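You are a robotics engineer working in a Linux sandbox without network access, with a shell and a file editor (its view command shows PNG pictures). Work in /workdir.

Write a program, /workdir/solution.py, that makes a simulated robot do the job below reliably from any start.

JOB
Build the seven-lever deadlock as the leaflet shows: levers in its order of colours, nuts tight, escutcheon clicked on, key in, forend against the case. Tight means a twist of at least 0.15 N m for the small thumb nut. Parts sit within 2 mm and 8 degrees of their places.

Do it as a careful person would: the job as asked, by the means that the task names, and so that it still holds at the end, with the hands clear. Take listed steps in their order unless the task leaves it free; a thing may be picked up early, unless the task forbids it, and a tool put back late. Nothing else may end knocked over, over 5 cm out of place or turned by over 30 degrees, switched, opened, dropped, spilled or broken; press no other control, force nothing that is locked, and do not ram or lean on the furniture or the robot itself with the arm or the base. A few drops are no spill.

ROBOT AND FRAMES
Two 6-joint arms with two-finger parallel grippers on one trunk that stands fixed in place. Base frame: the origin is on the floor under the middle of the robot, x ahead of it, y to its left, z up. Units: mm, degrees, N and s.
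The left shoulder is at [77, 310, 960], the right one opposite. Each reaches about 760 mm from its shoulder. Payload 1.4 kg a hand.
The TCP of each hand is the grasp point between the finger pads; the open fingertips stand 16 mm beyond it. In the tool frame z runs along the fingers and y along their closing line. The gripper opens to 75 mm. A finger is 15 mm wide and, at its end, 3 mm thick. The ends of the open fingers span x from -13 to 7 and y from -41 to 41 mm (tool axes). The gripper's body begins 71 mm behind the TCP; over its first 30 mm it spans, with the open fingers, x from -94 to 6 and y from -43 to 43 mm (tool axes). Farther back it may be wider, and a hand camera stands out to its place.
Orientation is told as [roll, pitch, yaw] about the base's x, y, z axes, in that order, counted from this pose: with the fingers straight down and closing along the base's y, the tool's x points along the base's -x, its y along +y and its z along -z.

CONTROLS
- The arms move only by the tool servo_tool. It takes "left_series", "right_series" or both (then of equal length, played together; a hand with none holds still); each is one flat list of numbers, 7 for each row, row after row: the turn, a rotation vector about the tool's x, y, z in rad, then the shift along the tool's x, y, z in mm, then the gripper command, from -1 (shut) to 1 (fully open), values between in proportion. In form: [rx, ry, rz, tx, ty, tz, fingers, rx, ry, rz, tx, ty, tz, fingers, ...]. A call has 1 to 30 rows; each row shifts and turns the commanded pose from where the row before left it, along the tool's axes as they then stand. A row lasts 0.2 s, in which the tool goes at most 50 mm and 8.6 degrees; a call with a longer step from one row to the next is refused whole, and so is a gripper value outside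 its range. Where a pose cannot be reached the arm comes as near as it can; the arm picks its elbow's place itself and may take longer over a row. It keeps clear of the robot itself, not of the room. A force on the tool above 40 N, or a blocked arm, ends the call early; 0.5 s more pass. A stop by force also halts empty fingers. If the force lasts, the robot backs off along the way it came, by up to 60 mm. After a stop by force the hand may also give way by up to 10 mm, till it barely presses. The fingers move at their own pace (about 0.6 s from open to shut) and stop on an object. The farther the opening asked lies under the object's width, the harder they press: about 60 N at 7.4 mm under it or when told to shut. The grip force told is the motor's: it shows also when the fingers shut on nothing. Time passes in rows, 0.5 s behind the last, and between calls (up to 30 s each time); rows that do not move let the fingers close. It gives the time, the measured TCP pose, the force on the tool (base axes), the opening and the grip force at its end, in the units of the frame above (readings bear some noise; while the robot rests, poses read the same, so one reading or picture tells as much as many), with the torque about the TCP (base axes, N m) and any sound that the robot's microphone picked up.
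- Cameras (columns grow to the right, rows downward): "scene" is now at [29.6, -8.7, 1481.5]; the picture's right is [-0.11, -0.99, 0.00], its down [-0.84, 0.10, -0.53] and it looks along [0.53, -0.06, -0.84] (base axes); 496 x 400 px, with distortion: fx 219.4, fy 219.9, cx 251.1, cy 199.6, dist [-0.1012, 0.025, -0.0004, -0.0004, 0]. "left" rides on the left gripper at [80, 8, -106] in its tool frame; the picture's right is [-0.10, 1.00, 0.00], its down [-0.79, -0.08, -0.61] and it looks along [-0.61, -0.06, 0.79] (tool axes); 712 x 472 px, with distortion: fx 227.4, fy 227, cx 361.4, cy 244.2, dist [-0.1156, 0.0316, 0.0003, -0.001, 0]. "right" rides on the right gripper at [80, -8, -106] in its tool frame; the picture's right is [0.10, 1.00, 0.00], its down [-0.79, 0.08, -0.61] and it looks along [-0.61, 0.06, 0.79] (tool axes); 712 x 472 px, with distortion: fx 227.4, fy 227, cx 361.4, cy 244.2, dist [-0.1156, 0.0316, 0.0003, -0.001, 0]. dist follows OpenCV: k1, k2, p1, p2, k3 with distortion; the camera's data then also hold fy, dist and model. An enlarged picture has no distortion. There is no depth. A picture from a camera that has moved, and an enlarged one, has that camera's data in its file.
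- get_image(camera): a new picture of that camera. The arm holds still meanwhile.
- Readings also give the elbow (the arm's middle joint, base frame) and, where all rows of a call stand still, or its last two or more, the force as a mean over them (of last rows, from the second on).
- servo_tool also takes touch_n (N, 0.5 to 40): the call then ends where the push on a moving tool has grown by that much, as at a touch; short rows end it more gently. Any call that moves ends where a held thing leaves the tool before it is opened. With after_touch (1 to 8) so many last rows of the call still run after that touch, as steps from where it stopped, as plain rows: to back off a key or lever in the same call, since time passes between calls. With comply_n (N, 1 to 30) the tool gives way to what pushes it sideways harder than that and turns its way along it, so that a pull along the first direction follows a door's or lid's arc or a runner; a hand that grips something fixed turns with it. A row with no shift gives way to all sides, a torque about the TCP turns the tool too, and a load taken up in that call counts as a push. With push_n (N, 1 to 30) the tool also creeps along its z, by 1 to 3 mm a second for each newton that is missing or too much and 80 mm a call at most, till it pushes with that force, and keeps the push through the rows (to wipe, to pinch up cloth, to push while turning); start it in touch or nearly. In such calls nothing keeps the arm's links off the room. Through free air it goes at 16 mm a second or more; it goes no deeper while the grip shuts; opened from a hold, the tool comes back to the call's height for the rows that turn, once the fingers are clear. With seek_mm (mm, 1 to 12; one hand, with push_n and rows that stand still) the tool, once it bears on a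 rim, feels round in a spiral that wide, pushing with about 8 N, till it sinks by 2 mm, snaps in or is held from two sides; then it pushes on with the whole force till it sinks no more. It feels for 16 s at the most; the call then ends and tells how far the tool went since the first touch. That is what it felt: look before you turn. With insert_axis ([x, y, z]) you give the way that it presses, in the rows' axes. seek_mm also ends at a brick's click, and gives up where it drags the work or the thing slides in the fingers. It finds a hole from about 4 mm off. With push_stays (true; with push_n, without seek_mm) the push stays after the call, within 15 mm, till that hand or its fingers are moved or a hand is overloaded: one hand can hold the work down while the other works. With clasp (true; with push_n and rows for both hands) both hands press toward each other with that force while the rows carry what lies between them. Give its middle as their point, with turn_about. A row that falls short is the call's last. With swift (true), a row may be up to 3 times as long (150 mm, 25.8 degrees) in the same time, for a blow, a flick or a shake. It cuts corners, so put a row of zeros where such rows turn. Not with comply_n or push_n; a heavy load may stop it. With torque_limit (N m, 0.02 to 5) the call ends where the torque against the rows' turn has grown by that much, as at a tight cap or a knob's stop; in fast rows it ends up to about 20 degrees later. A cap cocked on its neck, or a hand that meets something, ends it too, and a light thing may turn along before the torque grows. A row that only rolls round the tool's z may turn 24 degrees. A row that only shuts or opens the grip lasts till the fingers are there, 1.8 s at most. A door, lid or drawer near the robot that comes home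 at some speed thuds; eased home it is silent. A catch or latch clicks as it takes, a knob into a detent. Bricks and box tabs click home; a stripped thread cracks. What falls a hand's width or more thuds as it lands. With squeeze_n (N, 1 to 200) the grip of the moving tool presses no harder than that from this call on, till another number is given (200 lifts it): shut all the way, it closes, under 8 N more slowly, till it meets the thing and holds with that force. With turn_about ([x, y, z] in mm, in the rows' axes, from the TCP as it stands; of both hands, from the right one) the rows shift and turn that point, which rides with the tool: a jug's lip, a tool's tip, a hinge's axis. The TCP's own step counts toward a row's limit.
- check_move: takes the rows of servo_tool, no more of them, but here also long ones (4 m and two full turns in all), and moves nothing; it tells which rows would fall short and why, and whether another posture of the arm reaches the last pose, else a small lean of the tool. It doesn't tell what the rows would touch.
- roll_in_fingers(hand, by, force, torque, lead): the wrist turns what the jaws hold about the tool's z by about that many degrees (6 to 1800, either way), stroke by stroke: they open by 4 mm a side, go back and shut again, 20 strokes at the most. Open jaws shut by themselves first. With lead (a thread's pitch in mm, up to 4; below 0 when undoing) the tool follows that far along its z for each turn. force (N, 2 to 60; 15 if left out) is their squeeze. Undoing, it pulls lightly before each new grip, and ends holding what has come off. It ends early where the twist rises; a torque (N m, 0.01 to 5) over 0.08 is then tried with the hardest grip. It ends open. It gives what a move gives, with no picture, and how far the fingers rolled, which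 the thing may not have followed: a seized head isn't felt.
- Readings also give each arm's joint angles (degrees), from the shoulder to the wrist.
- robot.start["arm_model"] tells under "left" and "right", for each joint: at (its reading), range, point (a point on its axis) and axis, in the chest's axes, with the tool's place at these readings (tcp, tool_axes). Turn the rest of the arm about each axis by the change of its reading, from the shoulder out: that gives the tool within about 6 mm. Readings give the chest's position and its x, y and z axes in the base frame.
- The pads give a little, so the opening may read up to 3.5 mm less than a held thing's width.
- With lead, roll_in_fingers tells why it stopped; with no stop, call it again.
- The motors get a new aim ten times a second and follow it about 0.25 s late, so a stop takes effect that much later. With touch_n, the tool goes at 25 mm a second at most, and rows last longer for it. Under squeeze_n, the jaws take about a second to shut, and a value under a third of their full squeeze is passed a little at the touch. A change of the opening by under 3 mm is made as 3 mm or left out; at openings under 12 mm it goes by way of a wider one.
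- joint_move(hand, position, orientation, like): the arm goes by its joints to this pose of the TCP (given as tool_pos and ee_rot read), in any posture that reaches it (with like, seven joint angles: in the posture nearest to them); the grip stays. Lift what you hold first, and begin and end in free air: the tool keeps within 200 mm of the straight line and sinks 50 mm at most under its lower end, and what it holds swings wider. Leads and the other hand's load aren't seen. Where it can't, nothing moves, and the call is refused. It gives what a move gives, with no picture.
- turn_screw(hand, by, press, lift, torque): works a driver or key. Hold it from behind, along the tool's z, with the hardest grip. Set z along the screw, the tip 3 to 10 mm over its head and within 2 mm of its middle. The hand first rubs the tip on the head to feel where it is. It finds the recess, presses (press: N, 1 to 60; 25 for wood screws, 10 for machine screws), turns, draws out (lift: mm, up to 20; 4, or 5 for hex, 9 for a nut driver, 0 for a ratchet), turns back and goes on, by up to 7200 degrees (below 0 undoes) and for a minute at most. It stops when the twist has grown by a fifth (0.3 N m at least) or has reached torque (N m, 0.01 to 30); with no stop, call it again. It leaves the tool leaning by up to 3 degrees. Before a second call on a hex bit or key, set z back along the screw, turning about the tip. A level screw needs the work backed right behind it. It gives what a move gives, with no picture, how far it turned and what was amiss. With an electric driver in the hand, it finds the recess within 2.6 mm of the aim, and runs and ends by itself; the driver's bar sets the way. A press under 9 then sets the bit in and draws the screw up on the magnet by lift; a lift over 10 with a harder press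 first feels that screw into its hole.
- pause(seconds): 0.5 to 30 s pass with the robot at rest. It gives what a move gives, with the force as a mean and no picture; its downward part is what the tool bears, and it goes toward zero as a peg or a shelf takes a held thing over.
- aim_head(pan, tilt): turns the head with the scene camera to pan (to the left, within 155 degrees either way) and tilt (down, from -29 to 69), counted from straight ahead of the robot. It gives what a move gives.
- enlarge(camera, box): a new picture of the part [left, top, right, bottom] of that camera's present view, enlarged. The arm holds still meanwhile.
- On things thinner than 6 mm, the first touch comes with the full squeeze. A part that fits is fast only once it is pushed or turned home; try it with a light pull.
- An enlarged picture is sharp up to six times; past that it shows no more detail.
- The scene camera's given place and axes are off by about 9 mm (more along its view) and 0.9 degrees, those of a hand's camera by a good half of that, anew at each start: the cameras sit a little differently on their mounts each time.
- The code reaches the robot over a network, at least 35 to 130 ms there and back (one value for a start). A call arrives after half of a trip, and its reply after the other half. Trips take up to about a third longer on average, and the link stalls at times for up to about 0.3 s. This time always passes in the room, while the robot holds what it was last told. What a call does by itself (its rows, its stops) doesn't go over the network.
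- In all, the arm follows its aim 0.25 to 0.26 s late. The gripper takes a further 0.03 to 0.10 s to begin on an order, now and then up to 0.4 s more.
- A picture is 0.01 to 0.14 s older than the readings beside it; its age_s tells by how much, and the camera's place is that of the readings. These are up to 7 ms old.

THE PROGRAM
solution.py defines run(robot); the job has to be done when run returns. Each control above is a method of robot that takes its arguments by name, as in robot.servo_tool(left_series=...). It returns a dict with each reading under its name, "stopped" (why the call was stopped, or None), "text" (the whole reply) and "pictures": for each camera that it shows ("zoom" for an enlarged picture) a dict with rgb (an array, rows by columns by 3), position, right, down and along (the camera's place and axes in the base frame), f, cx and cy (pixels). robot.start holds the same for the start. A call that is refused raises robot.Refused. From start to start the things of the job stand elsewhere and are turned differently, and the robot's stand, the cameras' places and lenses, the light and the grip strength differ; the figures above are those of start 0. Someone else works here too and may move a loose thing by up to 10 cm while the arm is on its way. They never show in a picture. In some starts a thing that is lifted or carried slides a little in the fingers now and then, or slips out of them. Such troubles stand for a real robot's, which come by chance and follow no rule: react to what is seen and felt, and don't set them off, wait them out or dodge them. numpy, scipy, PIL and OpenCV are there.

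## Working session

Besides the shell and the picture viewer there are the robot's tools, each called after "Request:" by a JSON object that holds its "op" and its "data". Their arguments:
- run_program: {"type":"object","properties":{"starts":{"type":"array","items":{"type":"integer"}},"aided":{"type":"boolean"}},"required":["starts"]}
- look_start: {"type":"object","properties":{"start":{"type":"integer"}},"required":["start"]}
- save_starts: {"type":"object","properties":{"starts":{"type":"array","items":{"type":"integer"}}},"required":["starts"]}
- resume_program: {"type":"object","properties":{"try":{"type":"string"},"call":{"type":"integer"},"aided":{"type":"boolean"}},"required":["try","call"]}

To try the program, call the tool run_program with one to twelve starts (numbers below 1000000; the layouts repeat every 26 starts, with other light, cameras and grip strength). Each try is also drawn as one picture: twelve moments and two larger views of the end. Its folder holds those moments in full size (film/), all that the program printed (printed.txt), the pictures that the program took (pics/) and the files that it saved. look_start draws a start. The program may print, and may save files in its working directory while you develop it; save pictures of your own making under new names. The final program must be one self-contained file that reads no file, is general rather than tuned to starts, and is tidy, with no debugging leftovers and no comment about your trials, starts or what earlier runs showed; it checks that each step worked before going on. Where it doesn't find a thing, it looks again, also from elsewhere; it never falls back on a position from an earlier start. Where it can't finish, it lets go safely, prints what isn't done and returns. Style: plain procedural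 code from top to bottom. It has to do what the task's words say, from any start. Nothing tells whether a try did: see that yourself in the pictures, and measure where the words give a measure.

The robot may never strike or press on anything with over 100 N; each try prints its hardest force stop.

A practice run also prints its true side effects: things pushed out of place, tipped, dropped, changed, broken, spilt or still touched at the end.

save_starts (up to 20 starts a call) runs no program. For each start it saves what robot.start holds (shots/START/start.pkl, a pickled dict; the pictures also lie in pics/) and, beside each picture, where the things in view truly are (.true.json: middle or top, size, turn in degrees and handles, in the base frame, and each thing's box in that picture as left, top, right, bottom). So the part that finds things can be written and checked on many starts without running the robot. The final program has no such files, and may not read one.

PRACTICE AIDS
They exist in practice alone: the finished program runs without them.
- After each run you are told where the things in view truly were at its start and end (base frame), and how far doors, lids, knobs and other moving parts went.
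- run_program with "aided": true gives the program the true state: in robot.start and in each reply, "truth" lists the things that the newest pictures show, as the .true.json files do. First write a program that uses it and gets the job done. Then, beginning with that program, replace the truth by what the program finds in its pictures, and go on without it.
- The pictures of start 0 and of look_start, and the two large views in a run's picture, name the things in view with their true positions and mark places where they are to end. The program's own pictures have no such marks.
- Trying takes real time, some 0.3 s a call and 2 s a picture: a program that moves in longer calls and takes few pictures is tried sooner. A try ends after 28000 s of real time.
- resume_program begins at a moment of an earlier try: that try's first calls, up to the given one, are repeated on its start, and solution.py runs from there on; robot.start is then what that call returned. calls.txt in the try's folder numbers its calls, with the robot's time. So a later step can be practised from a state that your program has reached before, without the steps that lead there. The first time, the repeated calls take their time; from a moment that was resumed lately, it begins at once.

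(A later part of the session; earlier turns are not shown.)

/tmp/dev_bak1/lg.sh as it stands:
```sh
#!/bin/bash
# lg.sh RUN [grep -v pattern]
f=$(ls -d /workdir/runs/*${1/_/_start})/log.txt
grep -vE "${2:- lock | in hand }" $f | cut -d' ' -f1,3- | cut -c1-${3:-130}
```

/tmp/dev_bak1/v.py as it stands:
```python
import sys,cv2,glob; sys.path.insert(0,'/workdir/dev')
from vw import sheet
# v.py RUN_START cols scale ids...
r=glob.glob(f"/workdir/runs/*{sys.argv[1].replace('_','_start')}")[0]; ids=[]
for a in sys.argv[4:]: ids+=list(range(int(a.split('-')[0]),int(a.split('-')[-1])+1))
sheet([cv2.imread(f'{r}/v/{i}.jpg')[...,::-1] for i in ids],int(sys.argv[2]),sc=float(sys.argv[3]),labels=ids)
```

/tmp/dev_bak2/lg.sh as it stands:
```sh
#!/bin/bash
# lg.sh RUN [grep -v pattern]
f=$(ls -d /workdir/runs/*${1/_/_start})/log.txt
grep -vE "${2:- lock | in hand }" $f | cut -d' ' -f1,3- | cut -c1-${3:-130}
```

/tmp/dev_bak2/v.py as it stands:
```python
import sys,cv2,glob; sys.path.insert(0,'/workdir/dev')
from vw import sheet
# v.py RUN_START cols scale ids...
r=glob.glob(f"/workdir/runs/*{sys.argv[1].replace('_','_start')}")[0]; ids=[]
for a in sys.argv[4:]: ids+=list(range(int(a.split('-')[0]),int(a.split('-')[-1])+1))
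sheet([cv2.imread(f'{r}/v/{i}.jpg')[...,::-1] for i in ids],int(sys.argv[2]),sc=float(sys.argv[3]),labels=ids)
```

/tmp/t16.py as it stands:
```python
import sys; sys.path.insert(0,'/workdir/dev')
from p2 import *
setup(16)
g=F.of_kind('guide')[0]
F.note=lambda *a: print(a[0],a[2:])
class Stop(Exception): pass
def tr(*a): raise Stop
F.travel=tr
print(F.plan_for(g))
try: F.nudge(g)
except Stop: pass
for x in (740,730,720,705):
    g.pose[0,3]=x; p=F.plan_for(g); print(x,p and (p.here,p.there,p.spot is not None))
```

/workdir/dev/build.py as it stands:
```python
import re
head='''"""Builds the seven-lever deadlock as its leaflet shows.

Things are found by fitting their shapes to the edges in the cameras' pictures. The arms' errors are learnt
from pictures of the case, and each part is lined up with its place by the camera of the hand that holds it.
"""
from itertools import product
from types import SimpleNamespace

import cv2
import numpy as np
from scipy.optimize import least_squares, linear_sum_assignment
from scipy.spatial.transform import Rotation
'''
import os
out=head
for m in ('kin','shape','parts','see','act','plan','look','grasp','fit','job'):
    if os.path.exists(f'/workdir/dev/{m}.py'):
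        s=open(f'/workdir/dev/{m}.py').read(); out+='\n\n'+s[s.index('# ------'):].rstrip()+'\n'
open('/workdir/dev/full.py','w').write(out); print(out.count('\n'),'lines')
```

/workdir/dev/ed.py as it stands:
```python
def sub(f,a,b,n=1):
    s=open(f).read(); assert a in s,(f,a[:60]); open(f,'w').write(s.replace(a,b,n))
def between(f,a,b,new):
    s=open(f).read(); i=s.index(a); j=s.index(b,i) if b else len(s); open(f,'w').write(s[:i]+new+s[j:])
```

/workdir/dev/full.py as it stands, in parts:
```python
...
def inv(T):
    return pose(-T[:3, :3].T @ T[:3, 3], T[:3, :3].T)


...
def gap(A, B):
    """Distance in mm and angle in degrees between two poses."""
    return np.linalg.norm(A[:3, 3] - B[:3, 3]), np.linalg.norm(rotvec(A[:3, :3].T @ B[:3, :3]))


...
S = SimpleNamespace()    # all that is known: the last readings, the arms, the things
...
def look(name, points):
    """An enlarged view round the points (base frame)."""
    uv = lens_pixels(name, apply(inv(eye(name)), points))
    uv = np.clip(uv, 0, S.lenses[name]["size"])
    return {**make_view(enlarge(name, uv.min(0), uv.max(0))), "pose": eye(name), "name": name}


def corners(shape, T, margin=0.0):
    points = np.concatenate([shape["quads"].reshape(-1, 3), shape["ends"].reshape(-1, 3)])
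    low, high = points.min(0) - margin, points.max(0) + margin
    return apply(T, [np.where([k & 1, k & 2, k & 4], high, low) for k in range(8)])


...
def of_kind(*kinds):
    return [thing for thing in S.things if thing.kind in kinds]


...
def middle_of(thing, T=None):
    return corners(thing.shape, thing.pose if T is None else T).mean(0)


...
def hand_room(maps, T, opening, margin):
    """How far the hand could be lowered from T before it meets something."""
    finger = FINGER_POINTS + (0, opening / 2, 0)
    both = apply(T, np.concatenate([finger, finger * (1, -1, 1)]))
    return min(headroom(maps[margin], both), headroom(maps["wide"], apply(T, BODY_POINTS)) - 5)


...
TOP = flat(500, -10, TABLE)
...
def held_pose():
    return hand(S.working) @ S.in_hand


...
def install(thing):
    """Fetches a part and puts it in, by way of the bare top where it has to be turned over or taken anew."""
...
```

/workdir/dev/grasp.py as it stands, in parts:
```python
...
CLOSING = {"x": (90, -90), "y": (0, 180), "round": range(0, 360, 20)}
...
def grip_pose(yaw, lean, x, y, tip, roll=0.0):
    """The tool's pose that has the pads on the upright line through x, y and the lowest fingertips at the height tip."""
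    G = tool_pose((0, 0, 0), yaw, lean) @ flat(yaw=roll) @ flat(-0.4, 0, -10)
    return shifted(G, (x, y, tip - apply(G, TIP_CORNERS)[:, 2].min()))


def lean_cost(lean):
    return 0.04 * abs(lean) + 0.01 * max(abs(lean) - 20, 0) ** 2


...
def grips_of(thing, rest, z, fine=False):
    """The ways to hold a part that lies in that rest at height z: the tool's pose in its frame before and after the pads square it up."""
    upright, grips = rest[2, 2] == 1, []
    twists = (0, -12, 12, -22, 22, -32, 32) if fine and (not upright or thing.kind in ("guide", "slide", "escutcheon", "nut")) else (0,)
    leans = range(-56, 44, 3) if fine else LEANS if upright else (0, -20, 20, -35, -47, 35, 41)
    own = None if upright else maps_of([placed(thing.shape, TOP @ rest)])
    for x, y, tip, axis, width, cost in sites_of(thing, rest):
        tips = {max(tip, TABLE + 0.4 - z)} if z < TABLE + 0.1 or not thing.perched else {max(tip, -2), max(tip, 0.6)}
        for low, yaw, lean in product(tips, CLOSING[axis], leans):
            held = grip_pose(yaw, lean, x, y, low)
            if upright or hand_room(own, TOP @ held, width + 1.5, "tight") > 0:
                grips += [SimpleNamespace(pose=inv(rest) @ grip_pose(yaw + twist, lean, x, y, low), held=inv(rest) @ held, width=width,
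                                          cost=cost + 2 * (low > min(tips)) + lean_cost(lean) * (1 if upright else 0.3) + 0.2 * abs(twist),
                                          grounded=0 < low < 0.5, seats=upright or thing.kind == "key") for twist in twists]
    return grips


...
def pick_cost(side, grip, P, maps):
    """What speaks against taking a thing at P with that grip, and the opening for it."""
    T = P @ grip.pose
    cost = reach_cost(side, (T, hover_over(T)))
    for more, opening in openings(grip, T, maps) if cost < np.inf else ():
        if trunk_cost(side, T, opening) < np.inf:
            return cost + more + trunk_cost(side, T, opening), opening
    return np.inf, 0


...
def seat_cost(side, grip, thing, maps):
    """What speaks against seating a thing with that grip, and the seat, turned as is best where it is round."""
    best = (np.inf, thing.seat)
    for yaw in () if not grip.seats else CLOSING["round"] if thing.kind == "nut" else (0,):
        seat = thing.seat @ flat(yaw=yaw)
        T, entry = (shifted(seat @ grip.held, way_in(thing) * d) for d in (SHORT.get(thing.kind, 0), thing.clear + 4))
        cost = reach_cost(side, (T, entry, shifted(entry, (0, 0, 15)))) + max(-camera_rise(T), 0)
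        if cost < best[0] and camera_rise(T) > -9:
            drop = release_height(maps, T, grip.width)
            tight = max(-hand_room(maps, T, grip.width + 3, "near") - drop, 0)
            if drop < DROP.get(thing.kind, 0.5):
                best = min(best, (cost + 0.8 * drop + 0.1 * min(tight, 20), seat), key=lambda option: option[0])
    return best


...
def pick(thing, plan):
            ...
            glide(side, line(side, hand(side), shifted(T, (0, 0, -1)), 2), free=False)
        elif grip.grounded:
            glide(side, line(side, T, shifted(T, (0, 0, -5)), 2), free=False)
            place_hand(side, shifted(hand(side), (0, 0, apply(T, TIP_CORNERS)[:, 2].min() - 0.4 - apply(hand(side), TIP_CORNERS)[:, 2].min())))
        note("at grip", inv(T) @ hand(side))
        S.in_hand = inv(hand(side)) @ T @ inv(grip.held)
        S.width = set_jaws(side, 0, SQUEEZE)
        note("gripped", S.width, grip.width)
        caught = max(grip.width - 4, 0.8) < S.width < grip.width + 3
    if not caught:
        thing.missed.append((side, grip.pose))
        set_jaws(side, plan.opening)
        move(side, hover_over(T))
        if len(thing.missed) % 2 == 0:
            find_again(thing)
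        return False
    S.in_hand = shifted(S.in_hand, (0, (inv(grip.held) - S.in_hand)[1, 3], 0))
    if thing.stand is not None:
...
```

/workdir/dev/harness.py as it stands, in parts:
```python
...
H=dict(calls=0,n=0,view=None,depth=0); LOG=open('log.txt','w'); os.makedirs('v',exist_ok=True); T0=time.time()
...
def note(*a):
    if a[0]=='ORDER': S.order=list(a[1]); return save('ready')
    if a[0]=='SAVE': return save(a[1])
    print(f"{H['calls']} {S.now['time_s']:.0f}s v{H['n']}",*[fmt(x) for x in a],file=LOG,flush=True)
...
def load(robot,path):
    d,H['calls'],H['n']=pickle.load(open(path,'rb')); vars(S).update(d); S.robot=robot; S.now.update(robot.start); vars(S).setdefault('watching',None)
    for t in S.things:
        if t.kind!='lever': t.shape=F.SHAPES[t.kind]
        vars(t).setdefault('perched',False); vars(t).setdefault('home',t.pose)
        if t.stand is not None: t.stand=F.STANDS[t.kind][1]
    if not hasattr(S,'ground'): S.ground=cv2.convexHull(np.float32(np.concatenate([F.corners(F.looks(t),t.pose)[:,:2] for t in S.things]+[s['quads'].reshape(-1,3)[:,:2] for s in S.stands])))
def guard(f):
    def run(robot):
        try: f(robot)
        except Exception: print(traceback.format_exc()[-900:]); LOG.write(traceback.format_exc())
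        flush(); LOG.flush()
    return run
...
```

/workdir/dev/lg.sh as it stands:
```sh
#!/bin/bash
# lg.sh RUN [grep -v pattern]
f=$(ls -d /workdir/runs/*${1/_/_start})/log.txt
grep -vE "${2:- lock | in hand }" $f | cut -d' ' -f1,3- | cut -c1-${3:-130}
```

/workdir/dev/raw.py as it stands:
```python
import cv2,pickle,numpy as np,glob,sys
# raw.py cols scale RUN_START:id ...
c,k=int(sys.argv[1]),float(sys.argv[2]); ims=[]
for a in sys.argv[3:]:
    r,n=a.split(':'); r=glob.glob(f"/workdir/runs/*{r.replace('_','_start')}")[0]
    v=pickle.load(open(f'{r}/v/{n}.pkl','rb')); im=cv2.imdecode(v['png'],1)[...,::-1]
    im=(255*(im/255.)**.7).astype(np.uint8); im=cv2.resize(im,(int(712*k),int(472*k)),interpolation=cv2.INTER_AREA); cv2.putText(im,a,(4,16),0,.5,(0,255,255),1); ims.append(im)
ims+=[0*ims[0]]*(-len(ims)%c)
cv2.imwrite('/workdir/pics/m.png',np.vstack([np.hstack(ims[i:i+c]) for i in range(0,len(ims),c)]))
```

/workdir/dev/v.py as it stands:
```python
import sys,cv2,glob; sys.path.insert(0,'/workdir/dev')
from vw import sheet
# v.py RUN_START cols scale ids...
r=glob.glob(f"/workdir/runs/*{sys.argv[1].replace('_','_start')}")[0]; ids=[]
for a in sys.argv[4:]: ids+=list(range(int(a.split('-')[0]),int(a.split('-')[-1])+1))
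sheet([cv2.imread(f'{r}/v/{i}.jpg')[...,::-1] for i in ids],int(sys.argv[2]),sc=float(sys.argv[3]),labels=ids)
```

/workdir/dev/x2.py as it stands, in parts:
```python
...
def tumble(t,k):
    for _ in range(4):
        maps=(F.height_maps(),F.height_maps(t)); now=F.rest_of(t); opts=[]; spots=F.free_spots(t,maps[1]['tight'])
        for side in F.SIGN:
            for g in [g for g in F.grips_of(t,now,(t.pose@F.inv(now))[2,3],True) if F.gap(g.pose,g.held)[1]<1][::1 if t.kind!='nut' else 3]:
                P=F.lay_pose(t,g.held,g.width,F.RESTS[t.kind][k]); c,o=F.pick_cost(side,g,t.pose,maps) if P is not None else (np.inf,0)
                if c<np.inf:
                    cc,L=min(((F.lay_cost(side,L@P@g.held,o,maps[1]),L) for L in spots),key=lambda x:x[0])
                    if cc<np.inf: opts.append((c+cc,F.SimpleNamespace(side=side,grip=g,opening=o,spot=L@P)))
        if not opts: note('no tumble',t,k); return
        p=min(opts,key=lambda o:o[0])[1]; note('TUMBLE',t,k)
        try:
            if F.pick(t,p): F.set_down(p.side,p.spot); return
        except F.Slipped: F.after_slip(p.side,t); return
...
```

```bash
cd /workdir/dev; ./lg.sh 44_16 ' lock | sight ' 170; ./lg.sh 44_42 ' lock | sight ' 170
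```

```text
53 v17 CHECKPOINT ready real 79
53 v17 nudge guide right [778.4 -276.3 763.0|-104.0 72.8 -40.4] [-73.8 -30.   -0. ]
55 v18 locate guide (0.70 0.82) [1.1 0.7 -0.9|1.1 -0.2 -177.6]
64 v19 lying guide ((0.89 4.44 [714.5 -293.0 739.3|0.1 0.2 138.3]) (0.67 2.94 [715.1 -292.8 738.9|-0.1 0.1 -37.3]) (0.57 2.28 [710.4 -282.0 747.7|56.0 76.8 -56.0]))
66 v20 confirm guide [714.5 -293.0 739.3|0.1 0.2 138.3] ((0.94 4.78 [717.3 -285.6 740.0|0.2 0.2 138.0]) (0.94 4.74 [717.5 -285.6 739.9|0.2 0.3 138.7]))
66 v20 found again guide [717.3 -285.6 740.0|0.0 0.0 138.0] False
66 v20 plan guide right [5.6 3.5 27.2|150.7 43.2 -60.9] 15.96 0.00 36 None
68 v21 locate guide (0.94) [-0.0 -2.9 1.9|0.3 -0.2 -0.5]
76 v21 at grip [2.0 -0.4 1.0|0.1 0.1 -0.2]
77 v21 gripped 22.80 18
79 v21 plan guide right [6.0 3.7 26.9|148.5 42.6 -64.5] 20.47 0.00 36 None
81 v22 locate guide (0.94) [-1.5 1.6 1.7|0.4 -0.2 1.1]
87 v22 at grip [2.4 -0.5 0.7|0.1 0.1 0.0]
88 v22 gripped 22.80 18
92 v23 bearings 0.77 [0.3 -4.0 1.5|-0.4 0.5 0.3]
92 v23 lying guide ((0.92 4.67 [717.1 -285.2 739.0|0.0 0.2 139.9]) (0.80 3.83 [716.2 -285.5 739.8|-0.2 -0.0 -43.6]) (0.58 2.32 [719.3 -296.0 748.6|-89.4 -12.2 12.2]))
94 v24 confirm guide [717.1 -285.2 739.0|0.0 0.2 139.9] ((0.95 4.84 [720.9 -279.8 740.2|0.3 0.4 140.0]) (0.94 4.81 [720.6 -279.8 740.5|0.2 0.3 140.0]))
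94 v24 found again guide [720.9 -279.8 740.0|0.0 0.0 140.0] False
94 v24 plan guide right [6.0 3.7 26.9|148.5 42.6 -64.5] 16.53 0.00 36 None
96 v25 locate guide (0.95) [-0.7 1.9 2.6|0.3 -0.2 -0.1]
101 v25 at grip [-0.3 -0.0 0.1|0.2 -0.2 -0.1]
102 v25 gripped 22.80 18
104 v25 plan guide right [6.0 3.7 26.9|148.5 42.6 -64.5] 20.47 0.00 36 None
106 v26 locate guide (0.95) [-0.3 -0.2 1.1|0.4 -0.3 1.5]
111 v26 at grip [-0.0 -0.5 -0.1|-0.0 -0.1 -0.2]
112 v26 gripped 22.80 18
116 v27 bearings 0.77 [-0.7 -4.7 1.7|-0.4 0.7 0.4]
116 v27 lying guide ((0.92 4.58 [717.6 -281.8 738.9|0.0 0.2 141.0]) (0.76 3.53 [718.2 -281.6 738.4|-0.1 0.0 -35.4]) (0.63 2.62 [720.6 -292.4 747.5|-89.4 -11.9 11.9]))
118 v28 confirm guide [717.6 -281.8 738.9|0.0 0.2 141.0] ((0.95 4.85 [722.1 -277.7 740.8|0.2 0.4 141.7]) (0.95 4.82 [722.1 -277.7 740.8|0.2 0.3 141.3]))
118 v28 found again guide [722.1 -277.7 740.0|0.0 0.0 141.7] False
118 v28 plan guide right [6.0 3.7 26.9|148.5 42.6 -64.5] 16.58 0.00 36 None
120 v29 locate guide (0.95) [0.3 1.8 1.4|0.4 -0.3 0.1]
125 v29 at grip [-1.2 0.2 -0.3|-0.2 -0.0 0.1]
126 v29 gripped 22.60 18
128 v29 plan guide right [6.0 3.7 26.9|148.5 42.6 -64.5] 20.46 0.00 36 None
130 v30 locate guide (0.95) [-0.4 -0.7 1.3|0.4 -0.2 1.5]
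137 v30 at grip [1.9 0.2 1.2|0.2 -0.1 -0.1]
138 v30 gripped 22.80 18
142 v31 bearings 0.79 [-0.5 -3.1 0.8|-0.4 0.7 0.3]
142 v31 lying guide ((0.92 4.65 [719.4 -278.7 738.8|0.0 0.3 143.0]) (0.80 3.80 [719.7 -278.6 738.6|-0.2 0.1 -34.0]) (0.62 2.55 [714.2 -268.3 748.9|89.4 12.0 12.0]))
144 v32 confirm guide [719.4 -278.7 738.8|0.0 0.3 143.0] ((0.95 4.87 [724.1 -272.9 740.0|0.3 0.4 144.3]) (0.95 4.82 [723.7 -272.9 740.3|0.2 0.4 144.2]))
144 v32 found again guide [724.1 -272.9 740.0|0.0 0.0 144.3] False
144 v32 plan guide right [6.0 3.7 26.9|148.5 42.6 -64.5] 16.70 0.00 36 None
146 v33 locate guide (0.94) [0.1 1.7 0.9|0.4 -0.3 0.4]
153 v33 at grip [-2.8 -0.7 0.2|0.1 -0.4 -0.0]
154 v33 gripped 22.40 18
156 v33 CHECKPOINT guide real 212
54 v17 CHECKPOINT ready real 80
54 v17 nudge guide right [779.6 -278.0 763.0|-104.0 72.8 -40.4] [-74.  -29.9  -0. ]
56 v18 locate guide (0.80 0.66) [1.6 -3.0 -0.6|0.3 0.7 -7.2]
64 v19 bearings 0.77 [-0.1 -0.2 -1.0|-0.5 0.7 -0.4]
64 v19 lying guide ((0.87 4.43 [710.0 -292.3 738.9|0.1 0.2 135.0]) (0.78 3.64 [709.2 -292.6 739.7|-0.2 0.1 -48.2]) (0.57 2.27 [704.0 -281.6 748.3|83.3 -58.9 83.4]))
66 v20 confirm guide [710.0 -292.3 738.9|0.1 0.2 135.0] ((0.90 4.44 [715.4 -284.3 740.3|0.3 0.2 134.8]) (0.89 4.40 [714.3 -284.0 741.1|0.1 0.1 135.9]))
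66 v20 found again guide [715.4 -284.3 740.0|0.0 0.0 134.8] False
66 v20 plan guide right [5.6 3.5 27.2|150.7 43.2 -60.9] 15.99 0.00 36 None
68 v21 locate guide (0.91) [-1.4 2.2 1.7|0.4 -0.2 -0.6]
71 v21 at grip [1.2 0.1 0.3|-0.1 0.0 0.3]
72 v21 gripped 23.00 18
74 v21 plan guide right [5.6 3.5 27.2|150.7 43.2 -60.9] 19.80 0.00 36 None
76 v22 locate guide (0.93) [1.7 -0.7 1.5|0.3 -0.2 1.1]
79 v22 at grip [0.3 0.6 0.1|-0.0 -0.1 -0.1]
80 v22 gripped 22.60 18
84 v23 bearings 0.79 [0.1 -1.3 0.4|-0.6 0.6 -0.2]
84 v23 lying guide ((0.88 4.41 [710.9 -288.4 738.8|0.0 0.2 138.6]) (0.78 3.67 [710.1 -288.7 739.5|-0.2 0.0 -44.8]) (0.60 2.48 [714.9 -298.5 746.3|-89.3 -13.0 13.0]))
86 v24 confirm guide [710.9 -288.4 738.8|0.0 0.2 138.6] ((0.91 4.52 [715.5 -278.7 741.9|0.1 0.1 138.1]) (0.90 4.51 [716.6 -279.0 741.1|0.3 0.2 137.0]))
86 v24 found again guide [715.5 -278.7 740.0|0.0 0.0 138.1] False
86 v24 plan guide right [5.6 3.5 27.2|150.7 43.2 -60.9] 15.46 0.00 36 None
88 v25 locate guide (0.92) [-3.4 4.0 1.8|0.3 -0.2 -0.6]
95 v25 at grip [-1.9 2.4 -0.4|-0.1 -0.2 -0.1]
96 v25 gripped 22.60 18
98 v25 plan guide right [5.6 3.5 27.2|150.7 43.2 -60.9] 19.44 0.00 36 None
100 v26 locate guide (0.92) [3.1 -2.7 0.1|0.5 -0.3 0.5]
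106 v26 at grip [-0.2 0.2 -0.4|-0.0 0.0 0.1]
107 v26 gripped 22.60 18
111 v27 bearings 0.78 [-0.5 -0.9 -0.4|-0.6 0.8 -0.3]
111 v27 lying guide ((0.90 4.52 [711.5 -284.2 739.3|0.0 0.3 137.9]) (0.76 3.54 [712.0 -284.1 739.0|-0.1 0.1 -38.4]) (0.59 2.40 [712.6 -295.2 749.1|-89.3 -12.9 12.9]))
113 v28 confirm guide [711.5 -284.2 739.3|0.0 0.3 137.9] ((0.90 4.48 [718.4 -273.5 741.6|0.2 0.3 139.8]) (0.90 4.47 [718.4 -273.5 741.6|0.2 0.2 139.3]))
113 v28 found again guide [718.4 -273.5 740.0|0.0 0.0 139.8] False
113 v28 plan guide right [6.0 3.7 26.9|148.5 42.6 -64.5] 16.37 0.00 36 None
115 v29 locate guide (0.91) [-2.4 8.9 1.5|0.4 -0.3 -1.1]
115 v29 plan guide right [5.6 3.5 27.2|150.7 43.2 -60.9] 15.32 0.00 36 None
117 v30 locate guide (0.92) [0.6 -3.5 1.0|0.4 -0.3 0.1]
120 v30 at grip [-0.6 0.5 -0.1|0.0 -0.1 0.1]
121 v30 gripped 22.60 18
123 v30 plan guide right [5.6 3.5 27.2|150.7 43.2 -60.9] 19.53 0.00 36 None
125 v31 locate guide (0.93) [-0.5 -0.6 2.9|0.3 -0.2 0.3]
128 v31 at grip [-0.6 0.0 0.1|0.1 -0.0 -0.1]
129 v31 gripped 22.60 18
133 v32 bearings 0.79 [-0.3 -1.9 0.1|-0.6 0.7 -0.3]
133 v32 lying guide ((0.87 4.31 [711.5 -283.7 739.3|0.1 0.2 137.9]) (0.76 3.49 [712.4 -283.4 738.5|-0.1 0.1 -38.3]) (0.59 2.40 [714.0 -294.3 748.1|-89.4 -12.8 12.8]))
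135 v33 confirm guide [711.5 -283.7 739.3|0.1 0.2 137.9] ((0.91 4.56 [718.1 -273.1 741.1|0.3 0.3 139.0]) (0.90 4.48 [718.0 -273.0 741.3|0.2 0.1 139.9]))
135 v33 found again guide [718.1 -273.1 740.0|0.0 0.0 139.0] False
135 v33 CHECKPOINT guide real 181
```

```bash
cd /workdir/dev; cat > e.py <<'EOF'
from ed import *
sub('grasp.py','''    """The ways to hold a part that lies in that rest at height z: the tool's pose in its frame before and after the pads square it up."""''',
'''    """The ways to hold a part that lies in that rest at height z, each with the tool's pose in its frame; a skew grip only serves to carry it."""''')
between('grasp.py','        for low, yaw, lean in product(tips','    return grips',
'''        for low, yaw, lean in product(tips, CLOSING[axis], leans):
            if upright or hand_room(own, TOP @ grip_pose(yaw, lean, x, y, low), width + 1.5, "tight") > 0:
                grips += [SimpleNamespace(pose=inv(rest) @ grip_pose(yaw + twist, lean, x, y, low), width=width, skew=abs(twist),
                                          cost=cost + 2 * (low > min(tips)) + lean_cost(lean) * (1 if upright else 0.3) + 0.2 * abs(twist),
                                          grounded=0 < low < 0.5, seats=(upright or thing.kind == "key") and not twist) for twist in twists]
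''')
sub('grasp.py','''("guide", "slide", "escutcheon", "nut")) else''','''("guide", "slide", "escutcheon")) else''')
sub('grasp.py','S.width < grip.width + 3\n','S.width < grip.width + 3 + 0.3 * grip.skew\n')
sub('grasp.py','grip.held','grip.pose',99)
sub('x2.py',' if F.gap(g.pose,g.held)[1]<1',' if not g.skew')
sub('x2.py','g.held','g.pose',99)
EOF
python3 e.py; grep -n "\.held" grasp.py fit.py | grep -v "S.held"; python3 build.py; python3 /tmp/t16.py; cat p1.py; cat p3.py
```

```text
2326 lines
None
nudge ('right', array([[   0.3,   -0.5,    0.8,  787.2],
       [  -0.9,   -0.2,    0.3, -268.8],
       [  -0. ,   -0.8,   -0.5,  763. ],
       [   0. ,    0. ,    0. ,    1. ]]), array([-74.4, -31.1,  -0. ]))
740 None
730 (np.float64(18.285169787265026), inf, True)
720 (np.float64(16.50001266521888), inf, True)
705 (np.float64(13.067978263222018), inf, True)
import pickle,sys,time,numpy as np,full as F
from full import S,SimpleNamespace as NS
np.set_printoptions(precision=1,suppress=True,linewidth=200)
S.arms={s:NS(usual=np.zeros(6)) for s in F.SIGN}
L=pickle.load(open('layouts.pkl','rb'))
NM={'deadlock slide':'slide','key guide':'guide','keyhole escutcheon':'escutcheon','deadlock lever':'lever','small thumb nut':'nut','deadlock cover':'cover','deadlock key':'key','deadlock forend':'forend'}
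for n in map(int,sys.argv[1:]):
    cx,cy=L[n]['case'] if n!=18 else (541,-100)
    S.things=[NS(kind='case',shape=F.SHAPES['case'],stand=None,built=True,pose=F.flat(cx,cy,740,-90))]; S.stands=[]; S.held=None; S.working=None
    for t in L[n]['things']:
        k=NM.get(t['name'])
        if k: S.things.append(NS(kind=k,shape=F.SHAPES[k],stand=F.STANDS[k][1] if k in F.STANDS else None,built=False,missed=[],pose=F.flat(*t['centre'][:2],t['foot_top_z'][0],t['yaw']),colour=np.zeros(3)))
    S.colours=np.zeros((7,3)); o=[]; t0=time.time()
    for t in F.build_order():
        p=F.plan_for(t)
        if p is None: o.append(t.kind[:3]+f':NONE{t.pose[:2,3]}')
        else:
            z=p.grip.pose[:3,:3]; c=p.here+(p.there if p.spot is None else 0); o+=[f"{t.kind[:3]}:{p.side[0]}{c:.0f}"+('S' if p.spot is not None else '')+('T' if F.gap(p.grip.pose,p.grip.held)[1]>1 else '')]*bool(c>9 or p.spot is not None); S.working=p.side
        if t.stand is not None: S.stands.append(F.placed(t.stand,t.pose))
        t.pose=t.seat; t.stand=None; t.built=True
    print(n,*o,f'{time.time()-t0:.0f}s')
from p2 import *
F.note=lambda *a:None
rng=np.random.default_rng(int(sys.argv[1])); kinds=sys.argv[3:] or list(F.TUMBLES)
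for it in range(int(sys.argv[2])):
  for kind in kinds:
    n=int(rng.integers(20)); O=setup(n); t=[t for t in O if t.kind==kind][0]
    for u in O[:[id(u) for u in O].index(id(t))]: done(u)
    if t.stand is not None: S.stands.append(F.placed(t.stand,t.pose)); t.stand=None
    top=F.height_maps(t)['near']; k=int(rng.integers(1,len(F.RESTS[kind]))); a=t.pose[:2,3].copy(); own=F.surface(t.shape['quads'],4)
    while True:
        p=a+rng.uniform()*(t.seat[:2,3]-a)+rng.normal(0,20,2); t.pose=F.flat(*p,740,rng.uniform(0,360))@F.RESTS[kind][k]
        if F.headroom(top,F.apply(t.pose,own)*(1,1,0))>-741: break
    print(n,kind,k,p.round(),end=': '); t0=time.time()
    for step in range(6):
        pl=F.plan_for(t)
        if pl is None: print('NONE',end=' '); break
        ln=lambda T: np.degrees(np.arctan2(T[2,0],-T[2,2]))
        print(f"{pl.side[0]} {ln(t.pose@pl.grip.pose):.0f}",end='')
        if pl.spot is None: print(f'>seat {ln(pl.seat@pl.grip.pose):.0f}',end=' '); break
        t.pose=pl.spot; R=F.rest_of(t); L=t.pose@F.inv(R); print(f'>{ln(pl.spot@pl.grip.pose):.0f} up{R[2,2]:.0f} off{F.tilt_of(L):.0f} {L[:2,3].round()};',end=' ')
        t.pose=F.flat(*L[:2,3],740,F.yaw_of(L))@R
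    print(f'{time.time()-t0:.0f}s',flush=True)
```

```bash
cd /workdir/dev; ./lg.sh 37_4 ' lock | sight |at grip|CHECKP|lying|confirm' 150 | awk '/plan forend/{f=1} f' | head -50; grep CHECKPOINT ../runs/034_start13/log.txt | tail -8;  grep CHECKPOINT ../runs/034_start4/log.txt | tail -6
```

```text
353 v94 plan forend right [-0.0 -21.3 40.6|-122.0 122.0 10.7] 1.40 0.32 22 None
355 v95 locate forend (0.78 0.79) [-1.2 -0.9 -1.9|-0.1 -0.2 0.5]
358 v95 gripped 3.40 4
361 v95 INJECT forend 0
361 v95 SLIPPED forend [552.9 -288.5 763.5|-0.6 0.2 -96.0]
368 v96 bearings 0.97 [-2.1 -1.6 -2.0|-0.0 0.0 0.0]
371 v97 bearings 0.98 [-0.4 1.0 -1.2|-0.0 -0.0 0.2]
371 v97 found again forend [556.5 -219.3 742.0|71.4 67.9 -71.4] False
371 v97 TRUTH forend [ 555.6 -236.3  742. ] -92.82 90.00 [[[547.0, -239.0, 742.0], 96.0, 90]]
371 v97 plan forend right [-14.4 -23.8 19.2|-159.7 0.0 -83.1] 1.09 inf 58.50 [342.0 -72.0 742.0|-100.8 41.8 100.8]
373 v98 locate forend (0.78) [1.2 -0.8 -2.1|0.0 -0.4 -0.0]
373 v98 plan forend right [-14.4 -23.8 19.2|-159.7 0.0 -83.1] 6.09 inf 52.50 [342.0 -72.0 742.0|-100.8 41.8 100.8]
375 v99 locate forend (0.77) [0.4 0.1 -2.7|-0.0 -0.5 -0.1]
382 v99 gripped 39.90 40.50
385 v99 INJECT forend 60
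385 v99 SLIPPED forend [496.5 -193.2 761.5|66.4 56.7 -106.4]
392 v100 bearings 0.82 [-0.3 -3.4 -2.0|-0.0 0.6 -2.9]
395 v101 bearings 0.93 [-2.1 -1.2 -0.3|-0.0 -0.1 0.2]
395 v101 found again forend [500.0 -185.0 742.0|86.6 56.2 -86.6] False
395 v101 TRUTH forend [ 493.1 -200.6  742. ] -114.05 90.00 [[[484.0, -202.0, 742.0], 77.0, 90]]
395 v101 plan forend right [-14.4 -23.8 19.2|-159.7 0.0 -83.1] 1.09 inf 58.50 [342.0 -72.0 742.0|-100.8 41.8 100.8]
397 v102 locate forend (0.77) [-0.4 -1.4 -2.8|0.1 -0.2 0.3]
397 v102 plan forend right [-14.4 -9.6 17.0|-69.3 69.3 -69.3] 4.00 inf 52 [338.5 -45.3 742.0|90.7 52.4 -90.7]
399 v103 locate forend (0.76) [0.2 -1.8 -2.0|-0.2 -0.1 0.2]
403 v103 gripped 33.20 34
407 v103 set down forend [0.4 -1.9 0.9|0.4 0.1 0.0]
408 v103 let go 0.00 0.31 12
410 v103 plan forend right [-13.3 -23.8 20.8|-167.5 0.0 -66.0] 2.75 inf 58.50 [450.0 -210.0 740.0|0.0 0.0 75.0]
413 v104 locate forend (0.76) [-1.4 2.6 -1.9|-0.0 0.0 0.2]
421 v104 gripped 39.90 40.50
423 v104 ! servo_tool stopped in row 26 (right hand): the held thing left the tool; the commanded pose is now the measured one 
423 v104 SLIPPED forend [380.7 -117.8 801.8|-59.0 -34.1 128.2]
431 v105 bearings 0.60 [0.6 -1.0 -1.7|0.0 -0.2 0.5]
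434 v106 bearings 0.49 [1.3 -0.8 -1.8|0.1 0.1 0.7]
434 v106 bearings 0.50 [-15.1 7.5 5.8|0.1 -0.0 -0.2]
434 v106 found again forend [395.7 -97.3 749.5|-118.8 38.9 125.7] True
434 v106 TRUTH forend [379.8 -91.4 749.6] -111.26 89.66 [[[359.0, -86.0, 754.0], -111.0, 90]]
434 v106 plan forend right [-14.6 -4.6 17.0|82.4 42.9 42.9] 7.09 inf 52 [338.5 -74.7 742.0|-90.7 52.4 90.7]
436 v107 locate forend (0.35) [10.0 -1.9 2.7|-0.0 0.0 0.1]
437 v108 locate forend (0.83) [15.9 -0.9 3.4|0.3 0.1 -0.0]
437 v108 plan forend left [-14.6 -9.6 17.0|-69.3 69.3 -69.3] 6.00 inf 52 [338.5 -74.7 742.0|-90.7 52.4 90.7]
441 v109 bearings 0.41 [0.1 0.5 -0.5|-0.2 0.3 -0.0]
441 v109 locate forend (0.79) [0.2 -0.2 -1.9|0.3 -0.4 -0.4]
446 v109 gripped 33.30 34
451 v109 set down forend [-0.4 -1.7 1.2|0.0 0.0 0.2]
452 v109 let go -1.09 0.20 12
454 v109 plan forend left [-13.3 -23.8 20.8|-167.5 0.0 -66.0] 2.75 inf 58.50 [300.0 0.0 740.0|-0.0 -0.0 -135.0]
456 v110 locate forend (0.80) [-1.5 -2.2 -0.0|0.2 0.1 0.7]
462 v110 gripped 39.80 40.50
468 v110 set down forend [5.3 -1.1 -6.3|-0.1 0.4 -0.5]
282 636s v82 CHECKPOINT cover real 1254
311 718s v91 CHECKPOINT nut real 1352
424 1099s v110 CHECKPOINT nut real 1715
445 1146s v116 CHECKPOINT nut real 1771
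569 1568s v136 CHECKPOINT nut real 2201
625 1726s v158 CHECKPOINT escutcheon real 2508
651 1792s v166 CHECKPOINT key real 2609
690 1927s v175 CHECKPOINT forend real 2839
405 1030s v103 CHECKPOINT nut real 1610
426 1074s v109 CHECKPOINT nut real 1672
519 1377s v126 CHECKPOINT nut real 1987
565 1502s v144 CHECKPOINT escutcheon real 2201
591 1565s v152 CHECKPOINT key real 2308
624 1670s v161 CHECKPOINT forend real 2523
```

```bash
cd /workdir/dev; ./lg.sh 37_4 ' lock | sight |at grip|CHECKP|lying|confirm|bearings|locate|found again' 150 | awk '$1>=468' | head -40; python3 v.py 37_4 4 0.45 110 111 112 113
```

```text
468 v110 set down forend [5.3 -1.1 -6.3|-0.1 0.4 -0.5]
469 v110 let go 0.00 0.66 12
472 v110 plan forend right [0.0 -19.6 40.0|127.3 -127.3 -0.0] 1.00 0.33 22 None
481 v114 TRUTH forend [286. -16. 742.] -126.91 90.00 [[[280.0, -19.0, 742.0], 66.0, 90]]
481 v114 plan forend left [-14.4 -23.8 8.3|0.0 55.0 0.0] 1.09 inf 58.50 [304.4 76.4 742.0|80.2 61.5 -80.2]
491 v115 gripped 39.90 40.50
496 v115 set down forend [0.5 -0.6 -0.4|0.3 -0.1 0.2]
497 v115 let go 0.00 0.29 12
500 v115 plan forend right [-13.3 33.8 20.8|-167.5 0.0 -66.0] 4.75 inf 38.50 [420.0 -240.0 740.0|-0.0 -0.0 -90.0]
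511 v116 gripped 19.60 20.50
517 v116 set down forend [3.2 -1.6 -4.3|-0.0 0.0 -0.1]
518 v116 let go 0.00 0.40 3
521 v116 plan forend right [0.0 -19.6 40.0|127.3 -127.3 -0.0] 1.00 0.33 22 None
528 v117 gripped 0.00 4
530 v117 plan forend right [-0.0 -23.7 40.7|-114.0 114.0 24.2] 2.12 0.37 22 None
532 v118 plan forend right [-0.0 -23.7 40.7|-114.0 114.0 24.2] 2.12 0.37 22 None
537 v119 gripped 0.00 4
543 v121 TRUTH forend [ 425.2 -258.3  742. ] -90.66 90.00 [[[413.0, -259.0, 742.0], 104.0, 90]]
543 v121 plan forend right [-13.3 -23.8 20.8|-167.5 0.0 -66.0] 2.83 inf 58.50 [450.0 -210.0 740.0|0.0 0.0 75.0]
545 v122 plan forend right [-13.3 -23.8 20.8|-167.5 0.0 -66.0] 2.75 inf 58.50 [420.0 -240.0 740.0|0.0 0.0 75.0]
552 v123 gripped 39.90 40.50
554 v123 ! servo_tool stopped in row 5 (right hand): the held thing left the tool; the commanded pose is now the measured one 
554 v123 SLIPPED forend [419.6 -239.5 808.1|70.2 68.6 -69.3]
563 v125 TRUTH forend [ 418.5 -254.3  742. ] -90.47 90.00 [[[412.0, -254.0, 742.0], 103.0, 90]]
563 v125 plan forend right [-13.3 -23.8 20.8|-167.5 0.0 -66.0] 2.75 inf 58.50 [420.0 -240.0 740.0|0.0 0.0 75.0]
572 v126 gripped 39.90 40.50
580 v126 set down forend [0.3 2.1 -2.0|-0.3 -0.2 0.2]
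581 v126 let go 0.00 1.22 12
584 v126 plan forend right [0.0 -20.4 40.0|127.3 127.3 0.0] 1.00 inf 22 [330.0 -60.0 740.0|0.0 0.0 30.0]
589 v127 gripped 0.00 4
591 v127 plan forend right [-0.0 -16.3 40.7|114.0 114.0 -24.2] 2.12 inf 22 [330.0 -60.0 740.0|0.0 0.0 45.0]
596 v128 gripped 0.10 4
602 v130 TRUTH forend [ 428.5 -227.7  742. ] 73.90 90.00 [[[422.0, -228.0, 742.0], -99.0, 90]]
602 v130 plan forend right [-14.4 -23.8 8.3|0.0 55.0 0.0] 1.09 inf 58.50 [330.0 -77.0 742.0|-69.3 69.3 69.3]
604 v131 plan forend right [-14.4 -10.4 17.0|69.3 69.3 69.3] 4.00 inf 52 [330.0 -77.0 742.0|-69.3 69.3 69.3]
610 v132 gripped 33.20 34
614 v132 set down forend [-0.8 -0.2 0.2|-0.3 -0.4 -0.2]
615 v132 let go 0.00 0.20 12
617 v132 plan forend left [-13.3 -23.8 20.8|-167.5 0.0 -66.0] 2.75 inf 58.50 [300.0 0.0 740.0|-0.0 -0.0 -135.0]
628 v133 gripped 39.90 40.50
```

View /workdir/pics/m.png

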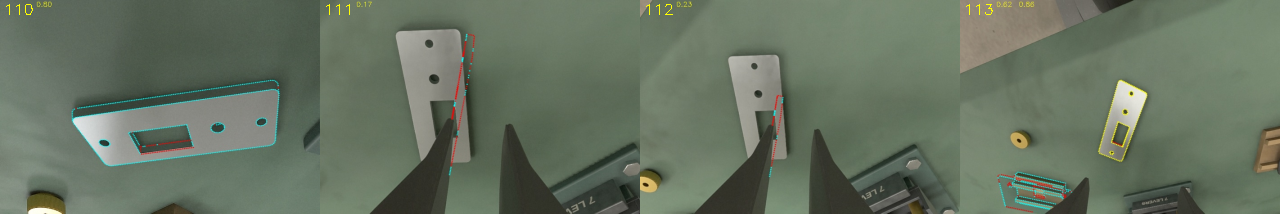

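```bash
cd /workdir/dev; cat > x4.py <<'EOF'
import sys; sys.path.insert(0,'/workdir/dev')
from harness import *
NM={'deadlock slide':'slide','key guide':'guide','keyhole escutcheon':'escutcheon','deadlock lever':'lever','small thumb nut':'nut','deadlock cover':'cover','deadlock key':'key','deadlock forend':'forend'}
def truth(kind): return json.dumps([(x['centre'],x['yaw'],x['tilt']) for x in S.now.get('truth') or [] if NM.get(x['name'])==kind])
def snap(side,t,tag):
    P=F.held_pose() if S.held else t.pose
    F.look(side,F.corners(t.shape,P,12)); note('SNAP',tag,P,F.middle_of(t,P),truth(t.kind))
_lg=F.let_go; _sj=F.set_jaws; _mv=F.move; _sd=F.set_down; _tr=F.travel
def set_down(side,spot=None):
    t=S.held; snap(side,t,'picked')
    def tr(*a,**k): _tr(*a,**k); F.travel=_tr; snap(side,t,'arrived')
    F.travel=tr
    try: _sd(side,spot)
    finally: F.travel=_tr
def let_go(side,*a,**k):
    t=S.held; snap(side,t,'down')
    def sj(*a,**k): r=_sj(*a,**k); snap(side,t,'opened'); return r
    F.set_jaws=sj
    try: _lg(side,*a,**k)
    finally: F.set_jaws=_sj
    snap(side,t,'away')
F.let_go=let_go; F.set_down=set_down
def only(path,kind,most=4):
    def run(robot):
        H['most']=most; load(robot,path)
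        try: F.install(F.of_kind(kind)[0])
        except F.Stuck as e: print(e)
    return guard(run)
EOF
cat > ../solution.py <<'EOF'
import sys; sys.path.insert(0,'/workdir/dev')
from x4 import *
run=only('/workdir/runs/037_start4/cp_395.pkl','forend',7)
EOF
```

```text
(no output)
```

Request:
{"op": "resume_program", "data": {"try": "037_start4", "call": 395, "aided": true}}

```text
start 4: the program ran to its end; ended at 1575 s after 110 calls; force stops 0; side effects: none; picture: runs/045_start4/film.png
truly, at the start (base frame, mm): deadlock slide middle [294.0, 26.0, 751.0], turned 102.0 degrees; key guide middle [452.0, -313.0, 751.0], turned 174.0 degrees; deadlock lever middle [365.0, 241.0, 759.0], turned 179.0 degrees; deadlock lever middle [513.0, 305.0, 759.0], turned -177.0 degrees; deadlock lever middle [371.0, 357.0, 759.0], turned 178.0 degrees; deadlock lever middle [526.0, 190.0, 759.0], turned -172.0 degrees; deadlock lever middle [362.0, 183.0, 759.0], turned 174.0 degrees; deadlock lever middle [368.0, 299.0, 759.0], turned 178.0 degrees; deadlock lever middle [520.0, 247.0, 759.0], turned -172.0 degrees; deadlock cover middle [344.0, -174.0, 760.0], turned -121.0 degrees; deadlock key middle [538.0, -81.0, 781.0], turned -104.0 degrees; deadlock forend middle [547.0, -292.0, 763.0], turned -98.0 degrees; small thumb nut middle [262.0, -148.0, 745.0], turned -124.0 degrees; small thumb nut middle [476.0, -383.0, 745.0], turned -64.0 degrees; keyhole escutcheon middle [373.0, -308.0, 746.0], turned -67.0 degrees; cover rest middle [344.0, -174.0, 749.0], turned -121.0 degrees
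truly, at the end (base frame, mm): deadlock slide middle [442.0, 7.0, 780.0], turned -83.0 degrees; key guide middle [420.0, -1.0, 776.0], turned -89.0 degrees; deadlock lever middle [365.0, 241.0, 759.0], turned 179.0 degrees; deadlock lever middle [513.0, 305.0, 759.0], turned -177.0 degrees; deadlock lever middle [371.0, 357.0, 759.0], turned 178.0 degrees; deadlock lever middle [526.0, 190.0, 759.0], turned -172.0 degrees; deadlock lever middle [362.0, 183.0, 759.0], turned 174.0 degrees; deadlock lever middle [368.0, 299.0, 759.0], turned 178.0 degrees; deadlock lever middle [520.0, 247.0, 759.0], turned -172.0 degrees; deadlock cover middle [344.0, -174.0, 760.0], turned -121.0 degrees; deadlock key middle [421.0, -13.0, 789.0], turned 171.0 degrees; deadlock forend middle [285.0, -12.0, 742.0], turned 58.0 degrees; small thumb nut middle [262.0, -148.0, 745.0], turned -124.0 degrees; small thumb nut middle [475.0, -384.0, 745.0], turned -62.0 degrees; keyhole escutcheon middle [373.0, -308.0, 746.0], turned -67.0 degrees; cover rest middle [344.0, -174.0, 749.0], turned -121.0 degrees
plan limit
```

```bash
cd /workdir/dev; ./lg.sh 45_4 ' lock |lying|confirm' 170
```

```text
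395 v101 plan forend right [-14.4 -23.8 19.2|-159.7 0.0 -83.1] 1.09 inf 58.50 [304.4 -43.6 742.0|80.2 61.5 -80.2]
397 v102 locate forend (0.76) [0.4 -1.3 -2.6|0.1 -0.3 0.2]
401 v102 at grip [0.2 -0.8 0.4|0.1 -0.2 0.2]
402 v102 gripped 39.90 40.50
404 v103 SNAP picked [499.0 -186.0 754.7|86.2 56.7 -87.2] [ 492.  -201.6  754.7] [[[484.0, -203.0, 754.0], 177.0, 90]]
406 v104 SNAP arrived [302.5 -46.3 755.7|79.9 61.3 -80.5] [298.1 -62.7 755.8] [[[293.0, -65.0, 754.0], 90.0, 92]]
409 v104 set down forend [-2.2 -0.6 0.7|0.3 -0.6 -0.5]
410 v105 SNAP down [305.7 -41.4 742.4|80.7 61.6 -79.4] [301.3 -57.9 742.2] [[[295.0, -60.0, 742.0], -17.0, 90]]
411 v105 let go 0.00 0.10 12
413 v106 SNAP opened [305.6 -41.2 742.5|80.7 61.6 -79.4] [301.2 -57.7 742.3] [[[295.0, -60.0, 742.0], 89.0, 90]]
416 v107 SNAP away [305.6 -41.2 742.5|80.7 61.6 -79.4] [301.2 -57.7 742.3] [[[295.0, -60.0, 742.0], 89.0, 90]]
416 v107 plan forend right [-13.3 -23.8 20.8|-167.5 0.0 -66.0] 2.75 inf 58.50 [450.0 -210.0 740.0|0.0 0.0 75.0]
418 v108 locate forend (0.76) [-0.2 1.5 -2.0|-0.0 0.2 -0.8]
423 v108 at grip [-0.1 0.3 0.8|0.1 -0.6 -0.1]
424 v108 gripped 39.90 40.50
426 v109 SNAP picked [311.0 -38.5 754.6|81.0 61.4 -80.8] [306.4 -54.8 754.6] [[[300.0, -58.0, 754.0], -129.0, 89]]
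429 v110 SNAP arrived [451.9 -210.3 752.1|-0.6 0.2 75.0] [ 451.8 -210.2  769.1] [[[446.0, -212.0, 772.0], 74.0, 1]]
433 v110 set down forend [1.1 1.5 -1.4|-0.3 -0.1 -0.0]
434 v111 SNAP down [451.5 -210.4 739.9|-0.2 -0.1 74.8] [ 451.5 -210.4  756.9] [[[446.0, -212.0, 762.0], 74.0, 1]]
435 v111 let go 0.00 0.62 12
437 v112 SNAP opened [452.9 -210.4 740.5|-0.4 -0.2 74.7] [ 452.8 -210.4  757.5] [[[452.0, -196.0, 742.0], -92.0, 90]]
440 v113 SNAP away [452.9 -210.4 740.5|-0.4 -0.2 74.7] [ 452.8 -210.4  757.5] [[[452.0, -196.0, 742.0], -92.0, 90]]
440 v113 plan forend right [0.0 -20.4 40.0|127.3 127.3 0.0] 1.00 inf 22 [300.0 -60.0 740.0|0.0 0.0 30.0]
442 v114 locate forend (0.61) [2.0 3.0 -0.2|-0.0 -1.0 -0.2]
444 v114 at grip [0.3 0.4 -0.2|0.0 -0.0 0.3]
445 v114 gripped 0.00 4
447 v114 plan forend right [-0.0 -16.3 40.7|114.0 114.0 -24.2] 2.12 inf 22 [300.0 -60.0 740.0|0.0 0.0 45.0]
449 v115 locate forend (0.58) [-0.1 -3.9 -0.0|-0.0 -0.7 -0.3]
451 v115 at grip [0.9 -0.7 0.5|0.1 0.1 0.1]
452 v115 gripped 0.00 4
457 v116 bearings 0.70 [-0.2 -0.9 -2.4|-0.1 -0.0 0.5]
460 v117 bearings 0.84 [-0.8 -5.4 -1.9|0.3 0.1 -4.7]
460 v117 found again forend [454.8 -207.0 742.0|-57.4 76.1 57.4] False
460 v117 plan forend right [-14.4 -23.8 8.3|0.0 55.0 0.0] 1.09 inf 58.50 [300.0 -77.0 742.0|-69.3 69.3 69.3]
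462 v118 locate forend (0.76) [-4.3 -0.9 -3.3|-0.1 0.3 0.2]
462 v118 plan forend right [-14.4 -10.4 17.0|69.3 69.3 69.3] 4.00 inf 52 [300.0 -77.0 742.0|-69.3 69.3 69.3]
464 v119 locate forend (0.72) [1.2 1.5 -1.8|0.2 -0.1 0.3]
467 v119 at grip [0.2 -1.3 0.4|0.1 0.1 -0.0]
468 v119 gripped 33.10 34
470 v120 SNAP picked [453.3 -212.0 756.0|-57.8 75.9 57.8] [ 457.9 -195.6  756. ] [[[452.0, -197.0, 755.0], -108.0, 90]]
472 v121 SNAP arrived [299.1 -77.4 755.8|-68.9 69.5 69.3] [299.2 -60.4 755.8] [[[295.0, -63.0, 756.0], -120.0, 90]]
476 v121 set down forend [0.1 0.6 0.7|-0.1 -0.1 -0.2]
477 v122 SNAP down [300.0 -76.4 741.9|-69.4 69.0 69.3] [300.  -59.4 742. ] [[[296.0, -62.0, 742.0], -91.0, 90]]
478 v122 let go 0.00 0.40 12
480 v123 SNAP opened [300.2 -76.6 742.3|-69.4 69.0 69.3] [300.2 -59.6 742.4] [[[296.0, -62.0, 742.0], -76.0, 90]]
482 v124 SNAP away [300.2 -76.6 742.3|-69.4 69.0 69.3] [300.2 -59.6 742.4] [[[296.0, -62.0, 742.0], -76.0, 90]]
482 v124 plan forend left [-13.3 -23.8 20.8|-167.5 0.0 -66.0] 2.75 inf 58.50 [300.0 0.0 740.0|-0.0 -0.0 -135.0]
485 v125 locate forend (0.84) [-2.3 -1.9 -0.2|0.1 0.2 -0.9]
489 v125 at grip [-0.6 1.0 1.3|-0.3 -0.4 0.2]
490 v125 gripped 39.90 40.50
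492 v126 SNAP picked [300.4 -78.9 755.6|-68.0 70.1 69.0] [300.8 -61.9 755.7] [[[295.0, -61.0, 755.0], 85.0, 89]]
495 v127 SNAP arrived [301.6 0.6 752.8|0.7 0.1 -135.2] [301.5   0.5 769.8] [[[295.0, -3.0, 766.0], -136.0, 4]]
498 v127 set down forend [5.2 -0.5 -6.1|-0.2 0.1 -0.3]
499 v128 SNAP down [300.5 -0.1 739.9|-0.3 0.4 -134.9] [300.6  -0.1 756.9] [[[295.0, -2.0, 762.0], -136.0, 3]]
500 v128 let go -0.06 0.79 12
502 v129 SNAP opened [301.4 -0.8 740.7|-0.2 0.3 -135.0] [301.5  -0.9 757.7] [[[285.0, -12.0, 742.0], 58.0, 90]]
505 v130 SNAP away [301.4 -0.8 740.7|-0.2 0.3 -135.0] [301.5  -0.9 757.7] [[[285.0, -12.0, 742.0], 58.0, 90]]
```

```bash
cd /workdir/dev; python3 raw.py 3 0.6 45_4:109 45_4:110 45_4:111 45_4:112 45_4:128 45_4:114; ls ../runs/045_start4/film; grep -E "^(433|498|432|497) " ../runs/045_start4/glide.txt; ls ../runs/045_start4/pics | head -20
```

```text
00_418s.png
01_478s.png
02_540s.png
03_604s.png
04_671s.png
05_772s.png
06_916s.png
07_1038s.png
08_1160s.png
09_1286s.png
10_1430s.png
11_1575s.png
432 r 5 C q [-10.00  50.00 107.00  19.00  48.00  96.00] sag [ 1.40  1.70  2.40  0.80 -0.20 -0.10] err [ 0.06 -0.06 -0.19  0.07  0.08  0.23] lag [ 0.04  0.42 -0.19 -0.56 -1.05  0.36] mm [ 1.30  0.10  0.70] f [-1.00  0.00  1.00]
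433 r 4 C q [-10.00  50.00 107.00  19.00  48.00  96.00] sag [ 1.40  1.70  2.40  0.80 -0.20 -0.10] err [-0.00 -0.86  0.15  0.27  0.09  0.28] lag [-0.04  1.21 -0.54 -0.76 -1.06 -0.21] mm [ 1.40 -0.50  4.80] f [-4.00 -0.00  3.00]
498 l 5 C q [ 27.00  53.00  99.00  44.00  50.00  66.00] sag [ 0.20 -2.10  2.00 -0.60  0.40  0.20] err [-0.02 -0.90 -0.25  1.45  0.03  0.13] lag [ 0.25  1.38 -0.36 -1.46 -0.96  0.19] mm [ 0.60 -0.10  7.00] f [-3.00  4.00  5.00]
448_zoom.json
448_zoom.png
450_zoom.json
450_zoom.png
458_zoom.json
458_zoom.png
460_zoom.json
460_zoom.png
464_zoom.json
464_zoom.png
467_zoom.json
467_zoom.png
470_zoom.json
470_zoom.png
472_zoom.json
472_zoom.png
480_zoom.json
480_zoom.png
483_zoom.json
483_zoom.png
```

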